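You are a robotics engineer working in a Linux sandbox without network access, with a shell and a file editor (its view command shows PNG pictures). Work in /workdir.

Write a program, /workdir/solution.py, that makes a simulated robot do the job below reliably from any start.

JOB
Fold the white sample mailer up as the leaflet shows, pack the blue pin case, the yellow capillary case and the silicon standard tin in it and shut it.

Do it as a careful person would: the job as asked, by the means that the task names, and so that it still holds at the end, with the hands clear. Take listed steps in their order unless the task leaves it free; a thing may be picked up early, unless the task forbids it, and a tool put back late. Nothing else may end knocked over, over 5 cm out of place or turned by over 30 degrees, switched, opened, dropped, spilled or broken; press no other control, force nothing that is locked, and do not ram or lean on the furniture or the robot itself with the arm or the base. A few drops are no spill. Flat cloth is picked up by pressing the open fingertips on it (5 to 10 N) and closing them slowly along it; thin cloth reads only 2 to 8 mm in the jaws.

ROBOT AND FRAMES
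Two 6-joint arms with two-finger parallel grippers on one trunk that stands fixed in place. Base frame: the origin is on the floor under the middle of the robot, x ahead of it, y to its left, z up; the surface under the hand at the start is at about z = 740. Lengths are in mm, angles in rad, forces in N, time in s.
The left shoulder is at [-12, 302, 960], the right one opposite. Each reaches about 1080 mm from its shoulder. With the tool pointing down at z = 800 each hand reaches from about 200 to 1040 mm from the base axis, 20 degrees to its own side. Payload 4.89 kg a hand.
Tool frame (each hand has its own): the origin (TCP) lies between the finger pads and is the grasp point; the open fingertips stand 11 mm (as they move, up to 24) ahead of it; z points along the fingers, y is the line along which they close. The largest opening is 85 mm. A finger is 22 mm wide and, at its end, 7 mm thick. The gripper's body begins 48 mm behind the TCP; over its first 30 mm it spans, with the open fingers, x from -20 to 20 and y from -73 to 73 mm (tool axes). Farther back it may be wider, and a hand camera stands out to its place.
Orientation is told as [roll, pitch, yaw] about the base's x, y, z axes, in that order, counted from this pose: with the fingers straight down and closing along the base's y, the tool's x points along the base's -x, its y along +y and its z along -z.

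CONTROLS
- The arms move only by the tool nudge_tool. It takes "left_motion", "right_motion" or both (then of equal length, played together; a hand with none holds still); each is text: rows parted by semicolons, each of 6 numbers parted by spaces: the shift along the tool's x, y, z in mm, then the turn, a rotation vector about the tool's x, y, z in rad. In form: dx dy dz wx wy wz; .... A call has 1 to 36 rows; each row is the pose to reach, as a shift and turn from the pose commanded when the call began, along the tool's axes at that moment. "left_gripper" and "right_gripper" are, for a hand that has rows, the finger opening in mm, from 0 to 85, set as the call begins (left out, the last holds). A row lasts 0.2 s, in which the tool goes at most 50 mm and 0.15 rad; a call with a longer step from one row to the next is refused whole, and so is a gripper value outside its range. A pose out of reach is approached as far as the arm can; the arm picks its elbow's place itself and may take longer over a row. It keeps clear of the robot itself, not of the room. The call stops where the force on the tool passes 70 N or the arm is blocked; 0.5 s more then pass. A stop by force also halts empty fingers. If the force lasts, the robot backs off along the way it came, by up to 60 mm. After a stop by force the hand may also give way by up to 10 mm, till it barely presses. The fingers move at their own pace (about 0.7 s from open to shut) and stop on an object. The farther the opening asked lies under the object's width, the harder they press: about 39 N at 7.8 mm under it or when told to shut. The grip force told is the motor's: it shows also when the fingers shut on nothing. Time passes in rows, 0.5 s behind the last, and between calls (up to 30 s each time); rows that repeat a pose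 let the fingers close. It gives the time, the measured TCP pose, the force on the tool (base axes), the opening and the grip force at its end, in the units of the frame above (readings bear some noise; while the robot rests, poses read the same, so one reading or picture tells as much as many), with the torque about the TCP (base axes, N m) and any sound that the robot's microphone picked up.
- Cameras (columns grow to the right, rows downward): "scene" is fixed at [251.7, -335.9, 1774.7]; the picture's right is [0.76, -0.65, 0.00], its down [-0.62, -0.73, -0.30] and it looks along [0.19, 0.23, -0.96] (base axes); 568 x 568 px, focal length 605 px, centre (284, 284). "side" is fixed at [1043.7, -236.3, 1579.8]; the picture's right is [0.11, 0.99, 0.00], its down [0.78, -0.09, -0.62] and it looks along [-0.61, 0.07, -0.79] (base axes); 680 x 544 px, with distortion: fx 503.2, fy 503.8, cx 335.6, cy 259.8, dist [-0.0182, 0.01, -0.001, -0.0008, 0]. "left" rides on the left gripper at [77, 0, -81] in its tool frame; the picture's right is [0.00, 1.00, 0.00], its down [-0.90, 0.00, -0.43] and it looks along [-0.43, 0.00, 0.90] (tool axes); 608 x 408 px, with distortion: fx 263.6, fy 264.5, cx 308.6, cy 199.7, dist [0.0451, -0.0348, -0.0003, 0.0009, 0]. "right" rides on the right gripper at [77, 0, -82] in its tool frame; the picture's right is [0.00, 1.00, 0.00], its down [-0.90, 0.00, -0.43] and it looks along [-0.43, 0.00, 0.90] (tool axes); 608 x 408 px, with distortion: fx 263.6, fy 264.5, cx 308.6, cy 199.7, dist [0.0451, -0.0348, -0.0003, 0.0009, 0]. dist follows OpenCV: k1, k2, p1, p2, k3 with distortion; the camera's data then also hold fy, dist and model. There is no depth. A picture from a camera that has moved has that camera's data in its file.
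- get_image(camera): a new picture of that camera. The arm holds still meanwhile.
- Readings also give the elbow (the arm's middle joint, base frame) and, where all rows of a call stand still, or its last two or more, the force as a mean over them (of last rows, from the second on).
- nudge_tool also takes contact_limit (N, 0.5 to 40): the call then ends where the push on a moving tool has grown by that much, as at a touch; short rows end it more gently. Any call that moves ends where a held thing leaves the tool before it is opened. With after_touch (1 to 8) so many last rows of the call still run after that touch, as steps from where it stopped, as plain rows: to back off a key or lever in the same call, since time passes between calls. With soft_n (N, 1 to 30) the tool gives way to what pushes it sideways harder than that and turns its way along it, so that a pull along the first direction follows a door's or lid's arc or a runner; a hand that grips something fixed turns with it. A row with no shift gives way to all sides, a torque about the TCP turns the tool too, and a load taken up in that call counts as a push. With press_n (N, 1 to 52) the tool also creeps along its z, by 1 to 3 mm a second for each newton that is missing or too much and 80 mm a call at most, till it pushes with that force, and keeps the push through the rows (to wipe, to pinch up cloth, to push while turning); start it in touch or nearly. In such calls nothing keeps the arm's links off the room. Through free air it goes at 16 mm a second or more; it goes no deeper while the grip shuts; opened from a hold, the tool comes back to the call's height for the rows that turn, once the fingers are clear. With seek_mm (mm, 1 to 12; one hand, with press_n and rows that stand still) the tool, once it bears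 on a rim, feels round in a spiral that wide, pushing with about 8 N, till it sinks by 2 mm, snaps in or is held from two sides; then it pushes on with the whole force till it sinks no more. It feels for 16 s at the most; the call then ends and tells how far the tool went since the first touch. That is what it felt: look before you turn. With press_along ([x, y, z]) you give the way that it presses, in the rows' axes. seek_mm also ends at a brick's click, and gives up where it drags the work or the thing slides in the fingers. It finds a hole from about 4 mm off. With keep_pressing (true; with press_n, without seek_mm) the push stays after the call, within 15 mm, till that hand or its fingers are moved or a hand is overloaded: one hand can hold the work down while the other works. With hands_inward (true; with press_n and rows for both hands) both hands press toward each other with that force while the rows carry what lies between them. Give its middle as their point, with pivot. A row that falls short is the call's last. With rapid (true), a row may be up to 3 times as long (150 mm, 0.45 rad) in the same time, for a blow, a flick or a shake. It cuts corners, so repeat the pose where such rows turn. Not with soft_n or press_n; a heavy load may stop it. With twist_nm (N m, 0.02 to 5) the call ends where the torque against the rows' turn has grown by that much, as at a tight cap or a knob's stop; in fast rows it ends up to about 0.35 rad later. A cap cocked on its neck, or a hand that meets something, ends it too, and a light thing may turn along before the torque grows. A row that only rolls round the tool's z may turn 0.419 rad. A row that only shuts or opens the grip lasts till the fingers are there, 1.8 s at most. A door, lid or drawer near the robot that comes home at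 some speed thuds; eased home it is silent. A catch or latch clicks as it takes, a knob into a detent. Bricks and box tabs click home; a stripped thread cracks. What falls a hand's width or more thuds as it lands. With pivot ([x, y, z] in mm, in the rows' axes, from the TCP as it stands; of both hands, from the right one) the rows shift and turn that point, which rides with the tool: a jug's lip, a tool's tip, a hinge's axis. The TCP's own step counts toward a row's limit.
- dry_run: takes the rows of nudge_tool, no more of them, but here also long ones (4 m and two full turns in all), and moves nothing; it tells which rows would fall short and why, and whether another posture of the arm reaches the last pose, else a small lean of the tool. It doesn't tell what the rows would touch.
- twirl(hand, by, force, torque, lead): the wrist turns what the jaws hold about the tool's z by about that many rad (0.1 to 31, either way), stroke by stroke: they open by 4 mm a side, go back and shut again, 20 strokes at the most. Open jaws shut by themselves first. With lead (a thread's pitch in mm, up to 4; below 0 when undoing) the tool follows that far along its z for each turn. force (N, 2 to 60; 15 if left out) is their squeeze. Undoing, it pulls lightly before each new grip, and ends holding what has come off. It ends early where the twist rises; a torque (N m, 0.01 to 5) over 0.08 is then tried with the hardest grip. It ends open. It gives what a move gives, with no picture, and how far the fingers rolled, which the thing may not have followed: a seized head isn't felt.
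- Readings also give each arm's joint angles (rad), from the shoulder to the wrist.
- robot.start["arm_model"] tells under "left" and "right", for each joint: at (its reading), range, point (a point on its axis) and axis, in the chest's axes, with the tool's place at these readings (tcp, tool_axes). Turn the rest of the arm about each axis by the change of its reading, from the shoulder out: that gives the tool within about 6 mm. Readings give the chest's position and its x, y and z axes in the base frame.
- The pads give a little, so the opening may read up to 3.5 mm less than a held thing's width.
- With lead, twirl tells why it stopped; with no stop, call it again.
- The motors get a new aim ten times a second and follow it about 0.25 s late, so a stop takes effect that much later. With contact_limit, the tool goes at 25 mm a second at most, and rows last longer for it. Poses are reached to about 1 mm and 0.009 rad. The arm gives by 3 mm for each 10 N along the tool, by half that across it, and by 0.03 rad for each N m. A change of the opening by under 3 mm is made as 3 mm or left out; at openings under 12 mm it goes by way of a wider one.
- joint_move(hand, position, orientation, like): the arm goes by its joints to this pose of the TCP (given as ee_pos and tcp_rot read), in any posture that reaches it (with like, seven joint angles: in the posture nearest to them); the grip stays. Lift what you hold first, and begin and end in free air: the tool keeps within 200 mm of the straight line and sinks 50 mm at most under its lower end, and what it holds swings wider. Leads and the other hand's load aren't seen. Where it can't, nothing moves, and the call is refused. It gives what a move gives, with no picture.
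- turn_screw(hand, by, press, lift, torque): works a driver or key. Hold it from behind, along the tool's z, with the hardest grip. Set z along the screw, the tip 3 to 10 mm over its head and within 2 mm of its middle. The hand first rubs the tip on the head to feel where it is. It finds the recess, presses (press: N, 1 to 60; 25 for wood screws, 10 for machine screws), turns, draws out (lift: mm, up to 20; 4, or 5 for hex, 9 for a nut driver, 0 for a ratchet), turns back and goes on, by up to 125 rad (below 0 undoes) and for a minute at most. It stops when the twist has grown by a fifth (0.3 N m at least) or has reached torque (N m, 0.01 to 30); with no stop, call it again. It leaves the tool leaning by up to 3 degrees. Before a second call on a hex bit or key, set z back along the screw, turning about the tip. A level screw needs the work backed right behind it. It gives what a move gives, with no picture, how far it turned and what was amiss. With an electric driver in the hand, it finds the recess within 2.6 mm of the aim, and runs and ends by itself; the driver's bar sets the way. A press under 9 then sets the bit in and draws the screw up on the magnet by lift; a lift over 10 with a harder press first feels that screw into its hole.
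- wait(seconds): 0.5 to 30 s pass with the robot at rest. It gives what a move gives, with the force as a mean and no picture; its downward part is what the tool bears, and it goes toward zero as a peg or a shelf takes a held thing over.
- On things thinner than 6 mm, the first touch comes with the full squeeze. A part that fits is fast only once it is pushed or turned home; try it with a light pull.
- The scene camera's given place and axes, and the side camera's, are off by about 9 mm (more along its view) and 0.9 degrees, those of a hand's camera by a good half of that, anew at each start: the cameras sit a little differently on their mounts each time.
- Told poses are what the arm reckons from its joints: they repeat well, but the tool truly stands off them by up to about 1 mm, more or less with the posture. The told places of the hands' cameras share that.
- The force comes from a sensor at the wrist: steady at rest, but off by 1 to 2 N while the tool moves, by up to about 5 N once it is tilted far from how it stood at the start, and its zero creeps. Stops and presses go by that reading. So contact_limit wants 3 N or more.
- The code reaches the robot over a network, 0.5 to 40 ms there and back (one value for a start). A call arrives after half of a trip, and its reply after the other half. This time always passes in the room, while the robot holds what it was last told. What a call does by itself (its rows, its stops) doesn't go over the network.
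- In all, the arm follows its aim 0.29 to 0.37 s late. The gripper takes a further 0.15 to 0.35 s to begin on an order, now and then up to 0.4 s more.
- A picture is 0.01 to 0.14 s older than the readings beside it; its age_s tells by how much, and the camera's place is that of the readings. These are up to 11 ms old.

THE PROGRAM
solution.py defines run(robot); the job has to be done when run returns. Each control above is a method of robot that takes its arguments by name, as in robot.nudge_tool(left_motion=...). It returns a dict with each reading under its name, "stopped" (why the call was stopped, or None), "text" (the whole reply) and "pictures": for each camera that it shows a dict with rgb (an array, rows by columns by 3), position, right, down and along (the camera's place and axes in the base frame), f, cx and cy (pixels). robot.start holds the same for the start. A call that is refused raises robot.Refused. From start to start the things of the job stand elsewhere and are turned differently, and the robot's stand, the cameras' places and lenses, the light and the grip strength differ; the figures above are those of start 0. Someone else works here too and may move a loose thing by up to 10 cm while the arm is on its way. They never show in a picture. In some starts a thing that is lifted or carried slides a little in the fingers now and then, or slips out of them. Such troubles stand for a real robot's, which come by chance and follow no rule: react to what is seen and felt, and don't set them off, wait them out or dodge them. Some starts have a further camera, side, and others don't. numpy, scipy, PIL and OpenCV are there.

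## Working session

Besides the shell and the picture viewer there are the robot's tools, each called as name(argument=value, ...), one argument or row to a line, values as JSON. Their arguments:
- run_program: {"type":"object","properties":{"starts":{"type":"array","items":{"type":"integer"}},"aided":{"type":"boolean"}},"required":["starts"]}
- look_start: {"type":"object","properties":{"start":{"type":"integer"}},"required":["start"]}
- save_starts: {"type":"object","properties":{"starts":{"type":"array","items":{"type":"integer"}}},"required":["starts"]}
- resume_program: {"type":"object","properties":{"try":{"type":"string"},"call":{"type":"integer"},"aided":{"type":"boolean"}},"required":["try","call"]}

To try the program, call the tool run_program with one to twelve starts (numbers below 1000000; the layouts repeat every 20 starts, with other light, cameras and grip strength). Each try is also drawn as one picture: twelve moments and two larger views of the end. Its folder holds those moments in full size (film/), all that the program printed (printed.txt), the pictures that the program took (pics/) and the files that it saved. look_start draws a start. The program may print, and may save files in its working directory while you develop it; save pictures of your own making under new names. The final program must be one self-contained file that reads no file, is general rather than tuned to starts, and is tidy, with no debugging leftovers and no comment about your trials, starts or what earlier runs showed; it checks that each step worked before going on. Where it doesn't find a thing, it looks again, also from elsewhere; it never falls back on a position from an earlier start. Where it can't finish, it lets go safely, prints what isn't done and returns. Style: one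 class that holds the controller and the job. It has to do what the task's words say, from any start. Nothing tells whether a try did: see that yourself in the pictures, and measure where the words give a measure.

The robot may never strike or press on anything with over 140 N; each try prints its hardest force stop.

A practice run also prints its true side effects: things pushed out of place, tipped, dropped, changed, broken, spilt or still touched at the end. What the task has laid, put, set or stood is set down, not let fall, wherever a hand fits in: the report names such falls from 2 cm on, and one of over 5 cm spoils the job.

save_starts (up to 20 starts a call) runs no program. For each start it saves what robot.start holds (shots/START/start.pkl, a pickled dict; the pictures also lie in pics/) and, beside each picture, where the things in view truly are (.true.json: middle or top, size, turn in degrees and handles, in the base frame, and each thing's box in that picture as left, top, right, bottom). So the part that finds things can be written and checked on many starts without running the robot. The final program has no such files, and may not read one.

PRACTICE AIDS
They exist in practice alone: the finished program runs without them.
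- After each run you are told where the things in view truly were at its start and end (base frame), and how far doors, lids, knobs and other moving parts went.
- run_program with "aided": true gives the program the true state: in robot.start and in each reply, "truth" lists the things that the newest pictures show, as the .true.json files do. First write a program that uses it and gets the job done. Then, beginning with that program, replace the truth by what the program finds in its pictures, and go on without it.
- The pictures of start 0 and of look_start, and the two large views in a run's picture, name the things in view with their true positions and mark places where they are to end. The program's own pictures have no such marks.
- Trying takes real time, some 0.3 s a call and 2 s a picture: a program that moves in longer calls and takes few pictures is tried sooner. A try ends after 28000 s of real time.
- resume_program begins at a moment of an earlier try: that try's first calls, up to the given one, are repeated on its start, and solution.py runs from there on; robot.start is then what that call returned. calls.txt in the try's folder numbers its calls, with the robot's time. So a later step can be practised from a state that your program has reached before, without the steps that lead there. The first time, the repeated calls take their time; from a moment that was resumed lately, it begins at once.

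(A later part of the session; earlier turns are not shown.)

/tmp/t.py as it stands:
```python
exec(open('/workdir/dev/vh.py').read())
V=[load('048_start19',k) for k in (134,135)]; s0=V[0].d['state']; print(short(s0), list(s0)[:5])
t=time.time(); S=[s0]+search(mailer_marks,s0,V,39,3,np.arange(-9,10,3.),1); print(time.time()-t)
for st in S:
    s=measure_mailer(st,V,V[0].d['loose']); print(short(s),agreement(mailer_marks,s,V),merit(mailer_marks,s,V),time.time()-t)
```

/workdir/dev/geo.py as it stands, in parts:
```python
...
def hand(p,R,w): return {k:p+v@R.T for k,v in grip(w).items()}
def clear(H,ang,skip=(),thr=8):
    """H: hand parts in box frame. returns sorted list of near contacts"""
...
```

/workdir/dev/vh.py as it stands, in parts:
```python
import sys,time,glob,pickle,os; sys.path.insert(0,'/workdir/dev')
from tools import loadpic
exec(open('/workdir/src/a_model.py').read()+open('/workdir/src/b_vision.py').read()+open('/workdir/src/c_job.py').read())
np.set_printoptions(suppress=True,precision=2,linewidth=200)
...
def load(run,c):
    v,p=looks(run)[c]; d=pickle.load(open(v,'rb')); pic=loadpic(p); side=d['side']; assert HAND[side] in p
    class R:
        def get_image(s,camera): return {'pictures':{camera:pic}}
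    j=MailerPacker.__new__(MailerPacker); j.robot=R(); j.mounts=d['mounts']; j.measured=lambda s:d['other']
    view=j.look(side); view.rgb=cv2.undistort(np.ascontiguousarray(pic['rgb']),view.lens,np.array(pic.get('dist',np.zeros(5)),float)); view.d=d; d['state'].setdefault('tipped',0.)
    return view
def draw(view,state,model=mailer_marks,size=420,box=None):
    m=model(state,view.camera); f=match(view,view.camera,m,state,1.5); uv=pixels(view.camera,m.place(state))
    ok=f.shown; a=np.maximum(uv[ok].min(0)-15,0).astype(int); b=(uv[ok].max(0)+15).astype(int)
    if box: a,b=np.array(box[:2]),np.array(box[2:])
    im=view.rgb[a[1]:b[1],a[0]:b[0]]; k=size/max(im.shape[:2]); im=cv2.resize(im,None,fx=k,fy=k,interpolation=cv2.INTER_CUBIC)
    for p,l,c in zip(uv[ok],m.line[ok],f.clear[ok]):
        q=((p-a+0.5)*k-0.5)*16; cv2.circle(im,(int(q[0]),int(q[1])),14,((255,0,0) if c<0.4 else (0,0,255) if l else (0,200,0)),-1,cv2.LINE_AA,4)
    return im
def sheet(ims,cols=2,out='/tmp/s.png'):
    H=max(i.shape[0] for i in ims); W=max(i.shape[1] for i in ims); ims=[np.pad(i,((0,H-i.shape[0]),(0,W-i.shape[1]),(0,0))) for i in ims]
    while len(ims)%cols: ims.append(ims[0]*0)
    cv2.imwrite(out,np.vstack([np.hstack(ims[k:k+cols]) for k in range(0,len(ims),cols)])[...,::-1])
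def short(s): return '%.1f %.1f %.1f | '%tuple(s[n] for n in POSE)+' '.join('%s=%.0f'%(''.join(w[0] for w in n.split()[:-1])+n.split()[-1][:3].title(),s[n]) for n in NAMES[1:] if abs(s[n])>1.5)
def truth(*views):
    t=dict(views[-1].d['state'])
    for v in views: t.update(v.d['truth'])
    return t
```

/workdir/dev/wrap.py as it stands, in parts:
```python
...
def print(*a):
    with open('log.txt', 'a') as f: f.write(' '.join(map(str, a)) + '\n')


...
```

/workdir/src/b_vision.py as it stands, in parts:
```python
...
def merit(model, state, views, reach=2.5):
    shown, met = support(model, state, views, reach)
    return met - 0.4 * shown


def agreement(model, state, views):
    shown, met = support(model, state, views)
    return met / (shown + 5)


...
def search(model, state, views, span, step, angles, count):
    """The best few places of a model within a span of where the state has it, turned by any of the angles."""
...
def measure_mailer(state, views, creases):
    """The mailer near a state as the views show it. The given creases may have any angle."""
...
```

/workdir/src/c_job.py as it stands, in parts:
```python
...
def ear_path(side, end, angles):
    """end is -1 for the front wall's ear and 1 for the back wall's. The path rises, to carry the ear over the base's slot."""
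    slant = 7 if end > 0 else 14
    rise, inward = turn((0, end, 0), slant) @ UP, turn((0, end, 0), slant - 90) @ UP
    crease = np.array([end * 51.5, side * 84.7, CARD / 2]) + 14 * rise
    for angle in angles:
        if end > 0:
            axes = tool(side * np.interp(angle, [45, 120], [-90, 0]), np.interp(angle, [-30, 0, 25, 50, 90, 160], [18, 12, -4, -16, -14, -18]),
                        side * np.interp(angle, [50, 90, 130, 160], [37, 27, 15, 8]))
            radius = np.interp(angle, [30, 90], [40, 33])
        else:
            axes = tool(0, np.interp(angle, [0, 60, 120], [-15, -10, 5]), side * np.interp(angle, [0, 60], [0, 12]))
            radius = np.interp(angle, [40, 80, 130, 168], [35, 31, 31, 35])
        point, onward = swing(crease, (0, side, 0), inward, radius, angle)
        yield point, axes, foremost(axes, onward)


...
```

```bash
cd /workdir; grep -vE "gl[lr]|press_down|fold_ears [lr]|follow" runs/049*/log.txt | cut -c1-130 | head -48; sed -i 's/(134,135)/(133,134)/' /tmp/t.py; python3 /tmp/t.py
```

```text
== fold_ears -1 c101 t215
   row 0 [-1.  0. -0.] [  65. -123.   14.] Fro=83 Bac=81 rbEar=3
   row 2 [1. 0. 1.] [  50. -126.   15.] Fro=83 Bac=92 rbEar=19
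   row 4 [ 0. -1.  1.] [  36. -121.   18.] Fro=83 rbEar=41 rfEar=-6
   row 6 [ 0. -1.  1.] [  24. -108.   19.] Fro=83 rbEar=68 rfEar=-6
   row 8 [ 0. -1.  1.] [ 19. -93.  20.] Fro=83 Bac=80 rbEar=92 rfEar=-6
   row 10 [-1. -2.  2.] [ 19. -77.  19.] Fro=83 Bac=76 rbEar=116 rfEar=-6
   row 12 [-0. -1.  1.] [ 25. -64.  18.] Fro=83 Bac=75 rbEar=141 rfEar=-6
   row 14 [ 0. -2.  1.] [ 31. -58.  18.] Fro=83 Bac=72 rbEar=153 rfEar=-6
   row 0 [0. 0. 1.] [ -70. -118.   11.] Fro=83 Bac=72 rbEar=85 rfEar=-6
   row 2 [-2. -0.  1.] [ -56. -122.   14.] Fro=87 Bac=72 rbEar=85 rfEar=15
   row 4 [-1. -1.  0.] [ -40. -119.   18.] Fro=92 Bac=72 rbEar=85 rfEar=38
   row 6 [-1. -2.  0.] [ -29. -105.   20.] Fro=91 Bac=72 rbEar=85 rfEar=70
   row 8 [-1. -2.  0.] [-24. -91.  22.] Fro=92 Bac=72 rbEar=85 rfEar=104
   row 10 [-0. -2.  2.] [-23. -79.  23.] Fro=86 Bac=72 rbEar=85 rfEar=124
   row 12 [ 0. -1.  1.] [-27. -64.  21.] Fro=78 Bac=72 rbEar=85 rfEar=146
   row 14 [ 0. -1.  0.] [-32. -57.  20.] Fro=76 Bac=72 rbEar=85 rfEar=159
  OBS c151 t272 a0.70 439 -3 0 Fro=75 Bac=72 rbEar=85 rfEar=89 
== fold_ears 1 c151 t272
   row 0 [0. 2. 1.] [ 66. 124.  13.] Fro=79 Bac=78 lbEar=3
   row 2 [2. 2. 2.] [ 51. 126.  15.] Fro=79 Bac=90 lbEar=19
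   row 4 [1. 2. 2.] [ 37. 121.  16.] Fro=79 Bac=93 lbEar=40
   row 6 [1. 2. 2.] [ 26. 108.  18.] Bac=84 lbEar=68 lfEar=-6
   row 8 [-0.  2.  1.] [20. 93. 18.] Fro=79 Bac=81 lbEar=94 lfEar=-6
   row 10 [-0.  2.  1.] [20. 78. 19.] Fro=79 Bac=78 lbEar=118 lfEar=-6
   row 12 [-1.  0.  1.] [26. 64. 18.] Fro=79 Bac=76 lbEar=144 lfEar=-6
   row 14 [-1.  1.  1.] [31. 59. 17.] Fro=79 Bac=74 lbEar=156 lfEar=-6
   row 0 [-2. -1.  0.] [-70. 119.  11.] Fro=80 Bac=74 lbEar=87 lfEar=-6
   row 2 [-2.  1.  1.] [-56. 123.  15.] Fro=84 Bac=74 lbEar=87 lfEar=11
   row 4 [-2.  1.  0.] [-40. 119.  19.] Fro=90 Bac=74 lbEar=87 lfEar=35
   row 6 [-1.  2. -0.] [-29. 106.  21.] Fro=90 Bac=74 lbEar=87 lfEar=70
   row 8 [-1.  3.  0.] [-24.  91.  22.] Fro=92 Bac=74 lbEar=87 lfEar=111
   row 10 [1. 3. 0.] [-23.  79.  23.] Fro=84 Bac=74 lbEar=87 lfEar=128
   row 12 [1. 2. 1.] [-26.  65.  22.] Fro=84 Bac=74 lbEar=87 lfEar=154
   row 14 [1. 2. 0.] [-32.  57.  20.] Fro=84 Bac=74 lbEar=87 lfEar=168
  OBS c201 t334 a0.73 439 -4 -1 Fro=84 Bac=74 lbEar=87 lfEar=94 rbEar=85 rfEar=89 
END c201 t334
470.3 79.1 3.9 | Fro=82 Bac=76 rbEar=84 rfEar=44 ['x', 'y', 'heading', 'front', 'back']
0.3303811550140381
462.8 82.4 1.6 | Fro=13 Bac=24 rbEar=84 rfEar=19 0.5959527631504294 177.56407629597982 3.379492998123169
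462.2 96.0 1.6 | Fro=16 Bac=99 rbEar=11 rfEar=12 0.41871442126557845 48.78322741297515 6.463008165359497
```

```bash
cd /workdir; cat > /tmp/clr.py <<'EOF'
import sys; sys.path.insert(0,'/workdir/dev')
from geo import *
src=open('src/a_model.py').read()+open('src/b_vision.py').read()+open('src/c_job.py').read()
old="side * np.interp(angle, [0, 60], [0, 12])"
for new in (old,"side * np.interp(angle, [0, 50, 105, 135, 160], [0, 27, 27, 18, 10])","side * np.interp(angle, [0, 45, 105, 135, 160], [5, 32, 32, 20, 10])"):
    exec(src.replace(old,new)); A=np.linspace(-6,160,12); o=[]
    for a,(p,ax,off) in zip(A,ear_path(1,-1,A)):
        c=clear(hand(p-ax@off,ax,0),dict(front=83,back=75,beL=87,feL=a),thr=6)
        c=[x for x in c if not (x[1]=='pad' and x[2]=='feL')]
        o.append('%.0f:%s'%(a,','.join('%s-%s%.0f'%(x[1][0],x[2],x[0]) for x in c[:2])))
    print(*o)
EOF
python3 /tmp/clr.py; cat > /tmp/t.py <<'EOF'
exec(open('/workdir/dev/vh.py').read())
V=[load('048_start19',k) for k in (133,134)]; s0=V[0].d['state']; T=truth(*V); print(short(T), agreement(mailer_marks,T,V), merit(mailer_marks,T,V))
s=measure_mailer(T,V,V[0].d['loose']); print(short(s),agreement(mailer_marks,s,V),merit(mailer_marks,s,V))
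print([short(x)[:18] for x in search(mailer_marks,s0,V,39,3,np.arange(-9,10,3.),6)])
bad=measure_mailer(s0,V,V[0].d['loose'])
sheet([draw(V[0],s),draw(V[0],bad)])
EOF
python3 /tmp/t.py
```

```text
-6:l-feL-1 9:l-feL-1,l-front3 24:l-feL-1,l-front6 39:l-feL-1 54:l-feL-1 69:l-feL-1 85:l-feL-1 100:l-feL-1 115:l-feL-1 130:l-feL-1 145:l-feL-1 160:l-feL-1
-6:l-feL-1 9:l-feL-1,l-front6 24:l-feL0 39:l-feL1 54:l-feL1 69:l-feL-0 85:l-feL-1 100:l-feL-1 115:l-feL-1 130:l-feL-1 145:l-feL-1 160:l-feL-1
-6:l-feL-0 9:l-feL-1 24:l-feL2 39:l-feL2 54:l-feL1 69:l-feL1 85:l-feL0 100:l-feL-0 115:l-feL-1 130:l-feL-1 145:l-feL-1 160:l-feL-1
481.0 83.0 2.0 | Fro=82 Bac=76 lfEar=-5 rbEar=84 rfEar=48 0.05868533532200458 -270.44840293649054
471.3 81.6 1.8 | Fro=2 Bac=25 lfEar=-5 rbEar=57 rfEar=24 0.2816082213100608 -37.363318900905796
['464.3 91.1 0.9 | F', '494.3 109.1 3.9 | ', '464.3 67.1 0.9 | F', '497.3 91.1 3.9 | F', '500.3 43.1 3.9 | F', '461.3 118.1 3.9 | ']
```

View /tmp/s.png

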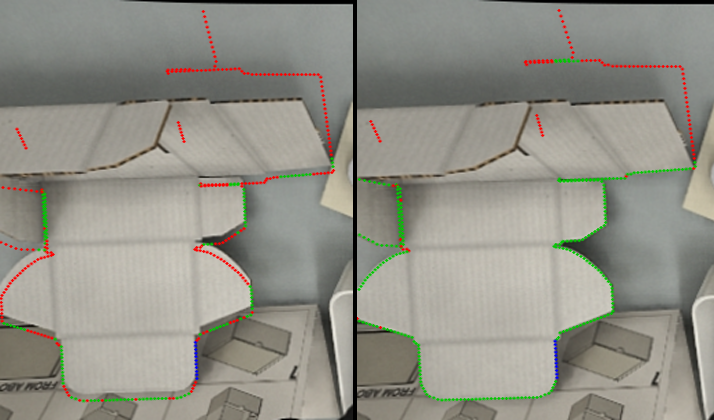

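```bash
cd /workdir; wc -l src/*.py; cat src/c_job.py
```

```text
  214 src/a_model.py
  266 src/b_vision.py
  739 src/c_job.py
 1219 total


# ---------------------------------------------------------------- the fingertips' paths: point, tool axes, point of the tool

def front_wall_path(side, angles):
    crease = np.array([-51.5, side * 40, CARD / 2])
    for angle in angles:
        lean = np.interp(angle, [25, 70, 146], [0, 20, 28])
        axes = tool(0, -lean)
        if angle + lean < 90:
            point = swing(crease, (-1, 0, 0), UP, 68, angle)[0] + 13 * axes[:, 2]
        else:
            point = swing(crease, (-1, 0, 0), UP, 55, angle)[0]
        yield point, axes, tip() + [-11, 0, 0]


def pinch_pose(side, y, lean, wall, pitch=0.0, roll=0.0):
    """A pinch on the front wall, with the base tipped onto the back wall by pitch or onto a side wall by roll."""
    point = swing(np.array([-52.75, side * y, CARD / 2]), (-1, 0, 0), UP, 38, wall)[0]
    spin, corner = turn((-side * roll, pitch, 0), 1), np.array([51.5, side * 88, CARD / 2])
    return corner + spin @ (point - corner), spin @ turn((0, 1, 0), wall - 90) @ turn((side, 0, 0), lean) @ tool(side * -90)


def back_wall_path(side, angles):
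    """The fingertip swings the back wall over by the lid's wing, and ends on the wall itself."""
    for angle in angles:
        axes = tool(side * np.interp(angle, [30, 60], [19, 0]), np.interp(angle, [65, 100, 120, 146], [22, 15, 25, 15]),
                    side * np.interp(angle, [10, 55, 120, 135], [0, 25, 25, 10]))
        crease = np.array([51.5, side * np.interp(angle, [30, 60, 120, 126, 136], [104, 98, 98, 65, 30]), CARD / 2])
        radius = np.interp(angle, [4, 25, 60, 95, 120, 126, 136], [144, 134, 128, 124, 116, 106, 57])
        yield swing(crease, (1, 0, 0), UP, radius, angle)[0], axes, tip() + [11, 0, 0]


def ear_path(side, end, angles):
    """end is -1 for the front wall's ear and 1 for the back wall's. The path rises, to carry the ear over the base's slot."""
    slant = 7 if end > 0 else 14
    rise, inward = turn((0, end, 0), slant) @ UP, turn((0, end, 0), slant - 90) @ UP
    crease = np.array([end * 51.5, side * 84.7, CARD / 2]) + 14 * rise
    for angle in angles:
        if end > 0:
            axes = tool(side * np.interp(angle, [45, 120], [-90, 0]), np.interp(angle, [-30, 0, 25, 50, 90, 160], [18, 12, -4, -16, -14, -18]),
                        side * np.interp(angle, [50, 90, 130, 160], [37, 27, 15, 8]))
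            radius = np.interp(angle, [30, 90], [40, 33])
        else:
            axes = tool(0, np.interp(angle, [0, 60, 120], [-15, -10, 5]), side * np.interp(angle, [0, 60], [0, 12]))
            radius = np.interp(angle, [40, 80, 130, 168], [35, 31, 31, 35])
        point, onward = swing(crease, (0, side, 0), inward, radius, angle)
        yield point, axes, foremost(axes, onward)


def wing_path(side, angles):
    """The path allows for the lid, which gives way as its wing is pushed."""
    for angle in angles:
        crease, along, inward = lid_frame(np.interp(angle, [0, 30, 60, 90, 120, 165], [-10, -3, -5, -14, -26, -38]))
        axes = tool(0, np.interp(angle, [0, 45, 90, 165], [15, 10, 5, 0]), side * np.interp(angle, [0, 45, 90, 130, 165], [15, 25, 28, 12, 0]))
        point, onward = swing(crease + 48 * along + [0, side * 77, 0], (0, side, 0), inward, 46, angle)
        yield point, axes, foremost(axes, onward)


class MailerPacker:
    """Moves the hands, keeps track of the mailer and takes the job's steps in their order."""

    def __init__(self, robot):
        self.robot = robot
        self.now = dict(robot.start)
        self.aim = {side: self.measured(side) for side in HAND}
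        self.mounts = {side: np.zeros(7) for side in HAND}
        self.state = {**dict(zip(POSE, WORKING_PLACE)), **dict.fromkeys(NAMES[1:] + ['tipped'], 0.0)}
        self.loose = set()
        self.room_at = None
        self.place = None
        self.carried = None
        self.clicked = False

    # ---- moving the hands

    @property
    def origin(self):
        return np.array([self.state['x'], self.state['y'], TABLE])

    @property
    def axes(self):
        return turn(UP, self.state['heading'])

    def note(self, reply):
        self.now.update(reply)
        self.clicked |= 'click' in reply['text']

    def reading(self, side, name):
        return np.array(self.now[f'{HAND[side]}_{name}'], float)

    def measured(self, side):
        return self.reading(side, 'ee_pos'), Rotation.from_euler('xyz', self.reading(side, 'tcp_rot')).as_matrix() @ DOWN

    def at(self, point, axes, offset=tip()):
        """The TCP pose that puts a point of the tool on a point of the mailer's frame."""
        return self.origin + self.axes @ (np.asarray(point, float) - axes @ offset), self.axes @ axes

    def where(self, side, offset):
        """Where a point of the tool is in the mailer's frame."""
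        place, axes = self.measured(side)
        return (place + axes @ offset - self.origin) @ self.axes

    def shifted(self, side, by):
        place, axes = self.aim[side]
        return place + self.axes @ np.asarray(by, float), axes

    def settle(self, *sides):
        self.aim.update({side: self.measured(side) for side in sides})

    def drive(self, paths, opening=None, step=40.0, **options):
        """Takes each hand through its poses. Returns whether a touch, if one was asked for, ended the move."""
        rows = {side: between(self.aim[side], poses, step) for side, poses in paths.items()}
        count = max(map(len, rows.values()))
        rows = {side: poses + poses[-1:] * (count - len(poses)) for side, poses in rows.items()}
        for first in range(0, count, 36):
            call = {f'{HAND[side]}_gripper': float(opening) for side in rows if opening is not None}
            call.update({f'{HAND[side]}_motion': motion_text(self.aim[side], poses[first:first + 36]) for side, poses in rows.items()})
            self.note(self.robot.nudge_tool(**call, **options))
            self.aim.update({side: poses[first:first + 36][-1] for side, poses in rows.items()})
            stopped = self.now['stopped']
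            if stopped or 'press_n' in options:
                self.settle(*rows)
            if stopped and 'left the tool' in stopped and not self.carried:
                passed = first + int(re.search(r'row (\d+)|$', stopped)[1] or 1) - 1
                return self.drive({side: poses[passed:] for side, poses in rows.items()}, opening, step, **options)
            if stopped and 'as was asked' not in stopped:
                raise Trouble(stopped)
            if stopped:
                return True
        return False

    def move(self, side, poses, opening=None, step=40.0, **options):
        return self.drive({side: poses}, opening, step, **options)

    def travel(self, side, poses, opening=None, step=40.0):
        """A move that ends at rest in free air."""
        self.move(side, poses + poses[-1:], opening, step)
        self.settle(side)
        if np.linalg.norm(self.aim[side][0] - poses[-1][0]) > 15:
            raise Trouble(f'the {HAND[side]} hand did not get to its place')

    def follow(self, side, path, **options):
        if self.move(side, [self.at(*pose) for pose in path], step=25, **options):
            raise Trouble('the flap has caught on something')

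    def push(self, side, poses, direction, newtons, **options):
        along = self.axes @ unit(direction) @ self.aim[side][1]
        self.move(side, poses, press_n=newtons, press_along=along.tolist(), **options)

    def grip(self, side, opening):
        """Sets the fingers, and returns the opening at which they stop."""
        self.move(side, [self.aim[side]] * 4, opening)
        return self.reading(side, 'grip_width')

    def wait(self, seconds):
        self.note(self.robot.wait(seconds=seconds))

    def park(self, *sides, x=-30, y=230):
        """Takes hands high up on their own sides, from where their cameras see the mailer."""
        paths = {}
        for side in sides:
            (place, axes), end = self.aim[side], self.origin + [x, side * y, 314]
            if np.linalg.norm(place - end) > 15:
                paths[side] = [(np.array([*(0.8 * place + 0.2 * end)[:2], max(place[2], TABLE + 220)]), axes), (end, DOWN), (end, DOWN)]
        if paths:
            self.drive(paths, 15)
            self.settle(*paths)

    def let_go(self, side):
        if 0.8 < self.reading(side, 'grip_width') < 20:
            self.grip(side, 36)
        self.move(side, [self.shifted(side, height * UP) for height in (20, 150)])
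        self.settle(side)

    def put_back(self):
        """Returns what a hand carries to the place from which it took it."""
        (side, (place, axes)), self.carried = self.carried, None
        if self.reading(side, 'grasp_force') > 5:
            self.travel(side, [self.shifted(side, 80 * UP), (place + 150 * UP, axes), (place + 20 * UP, axes)], step=25)
            self.move(side, [(place - 4 * UP, axes)], step=3, contact_limit=3.5)
            self.grip(side, self.reading(side, 'grip_width') + 12)

    def withdraw(self):
        """Draws both hands back from the work."""
        self.settle(*HAND)
        if self.carried:
            self.put_back()
        for side in HAND:
            place, axes = self.aim[side]
            if place[2] < TABLE + 280:
                if 0.8 < self.reading(side, 'grip_width') < 20:
                    self.grip(side, 30)
                back = place - 50 * axes[:, 2]
                self.move(side, [(back, axes), (np.array([*back[:2], max(back[2], TABLE + 200)]), axes)], step=20, contact_limit=25)
                self.settle(side)

    # ---- looking

    def look(self, side):
        """A view from a hand's camera, without the parts that the other wrist and the two black grippers hide."""
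        view = make_view(self.robot.get_image(camera=HAND[side])['pictures'][HAND[side]], side)
        view.camera = mounted(view, self.mounts[side])
        place, axes = self.measured(-side)
        spine = place - np.outer(np.arange(0, 331, 15), axes[:, 2])
        grippers = covered(view, spine[:9], 70)
        grippers[int(view.lens[1, 2]) + 10:] = True
        view.shown[covered(view, spine[8:], 55) | grippers & view.dark] = 0
        return view

    def outlooks(self):
        """The views of both hands, from one pair of places after another."""
        for x, y in ((-30, 230), (50, 330), (-70, 380), (30, 150)):
            self.park(*HAND, x=x, y=y)
            yield [self.look(side) for side in HAND]

    def survey(self):
        """Finds the flat blank, calibrates the cameras on it and notes where the table is bare."""
        for views in self.outlooks():
            state = search(mailer_marks, self.state, views, 240, 8, np.arange(-90, 91, 3.0), 1)[0]
            mounts = {side: np.zeros(7) for side in HAND}
            state = fit(mailer_marks, state, POSE, views, (12, 8, 5, 3), mounts)
            if agreement(mailer_marks, state, views) < 0.55:
                continue
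            self.state, self.mounts = state, mounts
            self.park(*HAND)
            for side in HAND:
                for x, y, z, yaw, back in ((20, 130, 250, -90, 0), (60, 70, 240, 0, 20), (0, 0, 270, 80, 0), (-60, 90, 200, -20, -15)):
                    axes = tool(side * yaw, back)
                    self.travel(side, [(self.origin + self.axes @ [60, 0, 0] + [x, side * y, z] - axes @ tip(), axes)], 85)
                    views.append(self.look(side))
                self.park(side)
            self.state = fit(mailer_marks, state, POSE, views, (12, 8, 5, 3, 2), self.mounts)
            if min(agreement(mailer_marks, self.state, [view]) for view in views) > 0.55:
                self.room_at = bare_table(self.state, views)
                return
        raise Failure('the flat mailer was not found')

    def observe(self):
        """Takes the hands out of the way and measures the mailer, wherever it now is."""
        for views in self.outlooks():
            starts = [self.state] + search(mailer_marks, self.state, views, 39, 3, np.arange(-9, 10, 3.0), 1)
            trials = [measure_mailer(start, views, self.loose) for start in starts]
            if max(agreement(mailer_marks, trial, views) for trial in trials) < 0.62:
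                trials += [measure_mailer(trial, views, self.loose)
                           for trial in search(mailer_marks, self.state, views, 132, 6, np.arange(-45, 46, 3.0), 3)]
            best = max(trials, key=lambda trial: merit(mailer_marks, trial, views))
            if agreement(mailer_marks, best, views) > 0.48:
                self.state = best
                self.park(*HAND)
                return
        raise Failure('the mailer was not found again')

    def glance(self, side):
        """Checks with one hand's camera that the mailer is still where it was, and corrects its place."""
        views = [self.look(side)]
        state = measure_mailer(self.state, views, ())
        if agreement(mailer_marks, state, views) < 0.38:
            raise Trouble('the mailer is not where it was')
        self.state = state

    # ---- holding the mailer and raising its flaps

    def press_down(self, side, offset, level, newtons):
        """A leaning tool is pressed partly along itself, so that it does not drag the card sideways as it gives."""
        self.push(side, [self.aim[side]] * 7, self.aim[side][1][:, 2] @ self.axes - UP, newtons, keep_pressing=True)
        if self.reading(side, 'ft_force')[2] < newtons / 2 or abs(self.where(side, offset)[2] - level) > 7:
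            raise Trouble(f'the {HAND[side]} hand does not bear on the mailer')

    def hold(self, side, x, y, axes, opening=85):
        """Presses the card on the table with the open fingertips."""
        self.travel(side, [self.at((x, y, 170), axes, tip(opening))], opening)
        self.glance(side)
        self.travel(side, [self.at((x, y, z), axes, tip(opening)) for z in (170, CARD + 11)])
        self.press_down(side, tip(opening), CARD + 2, 40)

    def hold_wall(self, side):
        """Takes a finished side wall between the fingers and presses it on the table."""
        axes = tool(0, -5)
        self.travel(side, [self.at((-5, side * 84.5, 150), axes, tip(30))], 36)
        self.glance(side)
        self.travel(side, [self.at((-5, side * 84.5, z), axes, tip(30)) for z in (140, 80, 40, 12)])
        if not 6.5 < self.grip(side, 6) < 14:
            raise Trouble('the side wall is not between the fingers')
        self.push(side, [self.aim[side]] * 5, -UP, 25, keep_pressing=True)

    def hold_ridge(self, side):
        """Presses on top of a finished side wall, leaning away from the lid's wings."""
        axes, offset = tool(side * -90, 0, side * 28), tip(58) + [-5, 0, 0]
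        self.travel(side, [self.at((-12, side * 125, 170), axes, offset)], 58)
        self.glance(side)
        self.travel(side, [self.at((-12, side * 88.5, z), axes, offset) for z in (100, 76)])
        self.press_down(side, offset, 68, 28)
< truncated lines 299-452 >
...w(side, way[::-1])
        self.let_go(side)

    def fold_side_wall(self, side):
        """Rolls a raised side wall's liner over the ears and presses the liner's tab into its slot."""
        if self.state[f'{HAND[-side]} wall'] > 80:
            self.hold_wall(-side)
        else:
            self.hold(-side, -8, -side * 75, tool(0, -8))
        self.glance(side)
        self.crease_ridge(side)
        self.roll_liner(side)
        self.press_ridge(side)
        self.let_go(-side)
        self.state.update({f'{HAND[side]} ridge': 92, f'{HAND[side]} liner': 88})

    def crease_ridge(self, side):
        """Pushes the side wall upright and bends it over the top of the ears, so that it folds there first."""
        way = [(88 + radius * np.cos(angle), radius * np.sin(angle), 20)
               for radius, angle in zip((130, 115, 98, 90, 88), np.radians((12, 35, 50, 62, 74)))]
        way += [(98, 87, 20), (90, 87, 16), (80, 85, 10), (73, 78, 4), (71, 70, 0), (71, 63, 0), (71, 59, 0)]
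        poses = [self.at((0, side * y, z), tool(0, 0, side * lean)) for y, z, lean in way]
        self.travel(side, [self.at((0, side * 238, z), tool(0, 0, side * 20)) for z in (130, 31)], 0)
        self.move(side, poses[:6], step=14)
        self.move(side, poses[6:], step=5)
        self.move(side, poses[-2:2:-1], step=10)
        self.travel(side, [self.shifted(side, (0, side * 10, 40))])

    def roll_liner(self, side):
        """The inner finger folds the liner down and draws it against the ears, while the outer one backs the wall."""
        def pad(y, z, opening=34, lean=0):
            return self.at((0, side * y, z), tool(0, 0, side * lean), tip(opening) + [0, -side * opening / 2, 0])
        axes, lead = tool(0, 0, side * 15), tip(45) + [0, -side * 29.5, 0]
        self.travel(side, [self.at((0, side * 155, z), axes, lead) for z in (125, 75)], 45)
        way = ((150, 75), (125, 82), (100, 85), (78, 81), (62, 73), (56, 64))
        self.move(side, [self.at((0, side * y, z), axes, lead) for y, z in way], step=8)
        self.move(side, [pad(62, 48, 37, 8)] * 3, 37, step=5)
        self.move(side, [pad(58, 34), pad(57, 16)], 34, step=5)
        self.move(side, [pad(y, z) for y, z in ((66, 17), (74, 19), (81, 21), (87, 21), (87, 21), (87, 12))], step=2)
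        self.move(side, [pad(80, 12), pad(72, 14)], step=2)
        self.travel(side, [pad(70, 95)])

    def press_ridge(self, side):
        self.travel(side, [self.at((0, side * 84, z), tool()) for z in (95, 92, 89, 86, 82, 76)], 0)
        self.push(side, [self.aim[side]] * 12, -UP, 42)
        self.travel(side, [self.at((0, side * 84, z), tool()) for z in (75, 140)])

    def fix(self, angles):
        """Notes the angles of creases that are now locked in place."""
        self.state.update(angles)
        self.loose -= set(angles)

    # ---- packing

    def open_lid(self):
        """Bends the lid back, out of the hands' way."""
        self.hold_ridge(-1)
        self.glance(1)
        poses = []
        for angle in np.linspace(8, -54, 12):
            crease, along, inward = lid_frame(angle)
            poses.append(self.at(crease + 146 * along + [0, 42, 0] + inward * CARD / 2, tool(), tip() + [-11, 0, 0]))
        self.travel(1, [self.at((-20, 70, 215), tool()), poses[0]], 0)
        self.move(1, poses, step=15)
        self.move(1, poses[-2:3:-1], step=15)
        self.travel(1, [self.shifted(1, (-10, 0, 50))])
        self.let_go(-1)

    def find(self, item):
        for views in self.outlooks():
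            found = find_item(item, views)
            if found:
                self.park(*HAND)
                return found
        raise Trouble(f'the {item.name} was not found')

    def take(self, side, item, place, axes, depth):
        """Lowers the open fingers till they feel what an item lies on, and grips it. False if something is in the way."""
        opening = item.width + 20
        self.move(side, [(place - 35 * UP, axes)], step=3, contact_limit=4)
        level = self.aim[side][0][2] + THICK - depth + tip(item.width)[2] - tip(opening)[2]
        if level > place[2] + 9:
            return False
        self.move(side, [(np.array([*place[:2], level]), axes)], step=5)
        if abs(self.grip(side, item.width - 5) - item.width) > 4:
            self.grip(side, opening)
            raise Trouble(f'the {item.name} is not between the fingers')
        return True

    def draw_clear(self, side, item, place, axes, berth):
        """Takes a case by whichever end the hand can get at and moves it that way, clear of what stands beside it."""
        along = unit(axes[:, 0] * [1, 1, 0])
        for end in (-28, 28):
            aside = place + (end - berth.ahead) * along
            self.travel(side, [(point + 150 * UP, axes) for point in (place, aside)])
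            if self.take(side, item, aside, axes, berth.depth):
                held = self.aim[side][0]
                self.move(side, [(held + shift, axes) for shift in (4 * UP, 4 * UP + end * along, end * along)], step=5)
                self.grip(side, item.width + 20)
                return

    def pick_up(self, side, item, found, berth):
        """Comes down on an item in stages, looking each time, and lifts it in a grip that suits its berth."""
        def grasp():
            turned = 0 if item.round else (found['heading'] - self.state['heading'] - side * berth.yaw + 90) % 180 - 90
            axes = tool(self.state['heading'] + turned + side * berth.yaw) @ turn((0, 1, 0), berth.lean)
            middle = np.array([found['x'], found['y'], found['top'] - berth.depth])
            return middle - axes @ tip(item.width) + berth.ahead * unit(axes[:, 0] * [1, 1, 0]), axes
        place, axes = grasp()
        self.travel(side, [(place + height * UP, axes) for height in (220, 150)], item.width + 20)
        for _ in range(4):
            found = find_item(item, [self.look(side)], found)
            if not found:
                raise Trouble(f'the {item.name} is not where it was')
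            place, axes = grasp()
            above = place + 35 * UP
            if np.linalg.norm(above - self.aim[side][0]) < 5 or self.move(side, [(above, axes)] * 2, step=5, contact_limit=6):
                break
        if not self.take(side, item, place, axes, berth.depth):
            if not item.round:
                self.draw_clear(side, item, place, axes, berth)
            raise Trouble(f'something was in the way to the {item.name}')
        self.carried = side, self.aim[side]
        self.travel(side, [self.shifted(side, height * UP) for height in (10, 160)], step=25)

    def pack(self, item, berth):
        found = self.find(item)
        side = 1 if found['y'] > self.state['y'] else -1
        self.pick_up(side, item, found, berth)
        axes, offset = tool(side * berth.yaw, berth.lean), tip(item.width)
        point = np.array(berth.middle) + (THICK - berth.depth) * UP + berth.ahead * unit(axes[:, 0] * [1, 1, 0])
        self.travel(side, [self.at((-40, side * 200, 130), axes, offset)], step=30)
        self.glance(-side)
        self.travel(side, [self.at(point + shift, axes, offset) for shift in ([-15, 0, 110], [-10, 0, 90], [0, 0, 70], [0, 0, 18])], step=20)
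        if self.reading(side, 'grasp_force') < 5:
            raise Trouble(f'the {item.name} has slipped from the fingers')
        self.move(side, [self.at(point - 4 * UP, axes, offset)], step=3, contact_limit=3.5)
        self.carried = None
        self.grip(side, item.width + 6)
        self.travel(side, [self.at(point + height * UP, axes, offset) for height in (12, 24, 70)], step=20)
        if item.round:
            self.push_aside(side, berth)
        self.travel(side, [self.shifted(side, (-20, 0, 70))])

    def push_aside(self, side, berth):
        """Pushes the tin toward the left wall, where open fingers would not fit, to make room for the blue case."""
        axes, (x, y, _) = tool(0, berth.lean), berth.middle
        self.travel(side, [self.at((x, y - 42, z), axes) for z in (70, 65, 60, 55, 7)], 0)
        self.move(side, [self.at((x, 12, 7), axes)], step=8)
        self.travel(side, [self.at((x, 4, z), axes) for z in (9, 70)])

    def is_packed(self, item, berth):
        """Looks into the box: the item has to lie there clear of the ways of the lid's wings and tuck."""
        for side in HAND:
            self.travel(side, [self.at((20, side * 10, 170), tool())], 15)
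            x, y, top = self.origin + self.axes @ berth.middle + THICK * UP
            found = find_item(item, [self.look(side)], {'x': x, 'y': y, 'heading': self.state['heading'] + berth.yaw}, top)
            self.park(side)
            if found:
                rim = dots(item.outline)[0] @ turn(UP, found['heading']).T + [found['x'], found['y'], 0]
                return within(rectangle(94, 146), (rim - self.origin) @ self.axes - [5, 0, 0]).all()
        return False

    # ---- shutting

    def fold_wing(self, side):
        self.hold_ridge(-side)
        self.glance(side)
        path = list(wing_path(side, np.linspace(0, 156, 12)))
        self.travel(side, [self.at(path[0][0] + shift, *path[0][1:]) for shift in ([20, side * 70, 90], [35, side * 45, 10], [35, 0, 0])], 0)
        self.follow(side, path)
        self.wait(2)
        self.follow(side, path[-2:4:-1])
        self.travel(side, [self.shifted(side, (0, side * 40, 60))])
        self.let_go(-side)

    def fold_tuck(self):
        """Takes the tuck loosely between the fingers and turns it over."""
        def fork(lid, tuck, radius=29):
            return self.at(on_tuck(lid, tuck, radius) + [0, -15, 0], tool(90, -lid - tuck))
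        self.hold_ridge(1)
        self.glance(-1)
        lid, tuck = self.state['lid'], self.state['tuck']
        self.travel(-1, [self.at((60, -120, 270), tool(45)), fork(lid, tuck, 95), fork(lid, tuck)], 64)
        self.grip(-1, 3.5)
        self.move(-1, [fork(*stage) for stage in ((-25, 20), (-32, 45), (-40, 70), (-47, 100)) if stage[1] > tuck], step=12)
        self.wait(2)
        self.move(-1, [fork(-35, 80), fork(-20, 62)], step=12)
        self.grip(-1, 50)
        self.travel(-1, [fork(-20, 62, 85), self.at((0, -120, 270), tool(45))])
        self.let_go(1)

    def shut_lid(self):
        """The front finger curls the tuck in behind the front wall, then the rear one presses the lid home."""
        def curl(lid, tuck, lean):
            point = on_tuck(lid, tuck, 42) - CARD / 2 * lid_frame(lid + tuck)[2]
            return self.at(point + [0, -15, 0], tool(90, lean), tip(50) + [0, 25, 0])

        def press(lid, lean):
            crease, along, inward = lid_frame(lid)
            return self.at(crease + 58 * along - CARD / 2 * inward + [0, -15, 0], tool(90, lean), tip(50) - [0, 25, 0])
        self.hold_ridge(1)
        self.glance(-1)
        lid, tuck = self.state['lid'], self.state['tuck']
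        place, axes = curl(lid - 6, tuck - 12, 0)
        self.travel(-1, [self.at((20, -15, 265), tool(90)), (np.array([*place[:2], TABLE + 275]), axes), (place, axes)], 50)
        stages = ((-10, 68, 0), (5, 76, 0), (20, 86, 0), (30, 96, 0), (40, 107, -4), (48, 114, -11), (53, 115, -16), (58, 113, -20))
        self.move(-1, [curl(*stage) for stage in stages if stage[0] > min(lid, 45)], step=6)
        self.move(-1, [press(*stage) for stage in ((64, -12), (70, 0), (80, 8), (91, 15))], step=5, contact_limit=16)
        self.travel(-1, [self.shifted(-1, 60 * UP)])
        self.let_go(1)
        self.state['tuck'] = 89

    # ---- the job

    def achieve(self, act, done, creases):
        """Acts and looks at the outcome, a few times if need be. creases has the angles that the act should leave."""
        for _ in range(6):
            try:
                if not self.in_place():
                    self.slide()
                act()
                self.state.update(creases)
            except Trouble as trouble:
                print(f'Trying again: {trouble}.')
                self.withdraw()
            self.observe()
            if done():
                return
        raise Failure('it did not work in six attempts')

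    def fold(self, act, creases, least, usual):
        """Works on creases till they all rest at the least angle or beyond."""
        def done():
            return self.state['tipped'] < 4 and all(self.state[name] / least >= 1 for name in creases)
        self.loose |= set(creases)
        if not done():
            self.achieve(act, done, dict.fromkeys(creases, usual))

    def fold_long_walls(self):
        self.fold(self.raise_front_wall, ['front'], 20, 33)
        self.fold(self.fold_front_wall, ['front'], 68, 83)
        self.loose.add('tipped')
        self.fold(self.raise_back_wall, ['back'], 20, 40)
        self.fix({'tipped': 0.0})
        self.fold(self.fold_back_wall, ['back'], 68, 83)
        self.place = self.choose_place()

    def fold_all_ears(self):
        for side in (-1, 1):
            self.fold(partial(self.fold_ears, side), [f'{HAND[side]} back ear', f'{HAND[side]} front ear'], LEAST_EAR, 83)
        self.fold(self.set_long_walls, ['front', 'back'], 81, 85)

    def fold_side_walls(self):
        for side in (-1, 1):
            name = HAND[side]
            self.fold(partial(self.raise_side_wall, side), [f'{name} wall'], 20, 30)
            self.clicked = False
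            self.achieve(partial(self.fold_side_wall, side), lambda: self.clicked and self.state[f'{name} wall'] > 84, {f'{name} wall': 90})
            self.fix({f'{name} wall': 90, f'{name} ridge': 92, f'{name} liner': 88, f'{name} back ear': 90, f'{name} front ear': 90})

    def pack_items(self):
        self.fold(self.open_lid, ['lid'], -12, -22)
        for item, berth in BERTHS:
            self.achieve(partial(self.pack, item, berth), partial(self.is_packed, item, berth), {})

    def fold_lid_flaps(self):
        for side in HAND:
            self.fold(partial(self.fold_wing, side), [f'{HAND[side]} wing'], 84, 97)
        self.fold(self.fold_tuck, ['tuck'], 40, 54)

    def shut(self):
        self.fold(self.shut_lid, ['lid'], 86, 90)

    def run(self):
        steps = [('find the mailer', self.survey), ('fold the long walls up', self.fold_long_walls),
                 ('fold the ears in', self.fold_all_ears), ('lock the side walls', self.fold_side_walls),
                 ('pack the tin and the two cases', self.pack_items), ("fold the lid's wings and tuck", self.fold_lid_flaps),
                 ('shut the lid', self.shut)]
        for index, (_, step) in enumerate(steps):
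            try:
                step()
            except (Failure, Trouble, self.robot.Refused) as reason:
                print(f'Not done ({reason}): ' + '; '.join(what for what, _ in steps[index:]) + '.')
                with suppress(Trouble, self.robot.Refused):
                    self.withdraw()
                    self.park(*HAND)
                return
        print('The mailer is folded, packed and shut.')


def run(robot):
    MailerPacker(robot).run()
```

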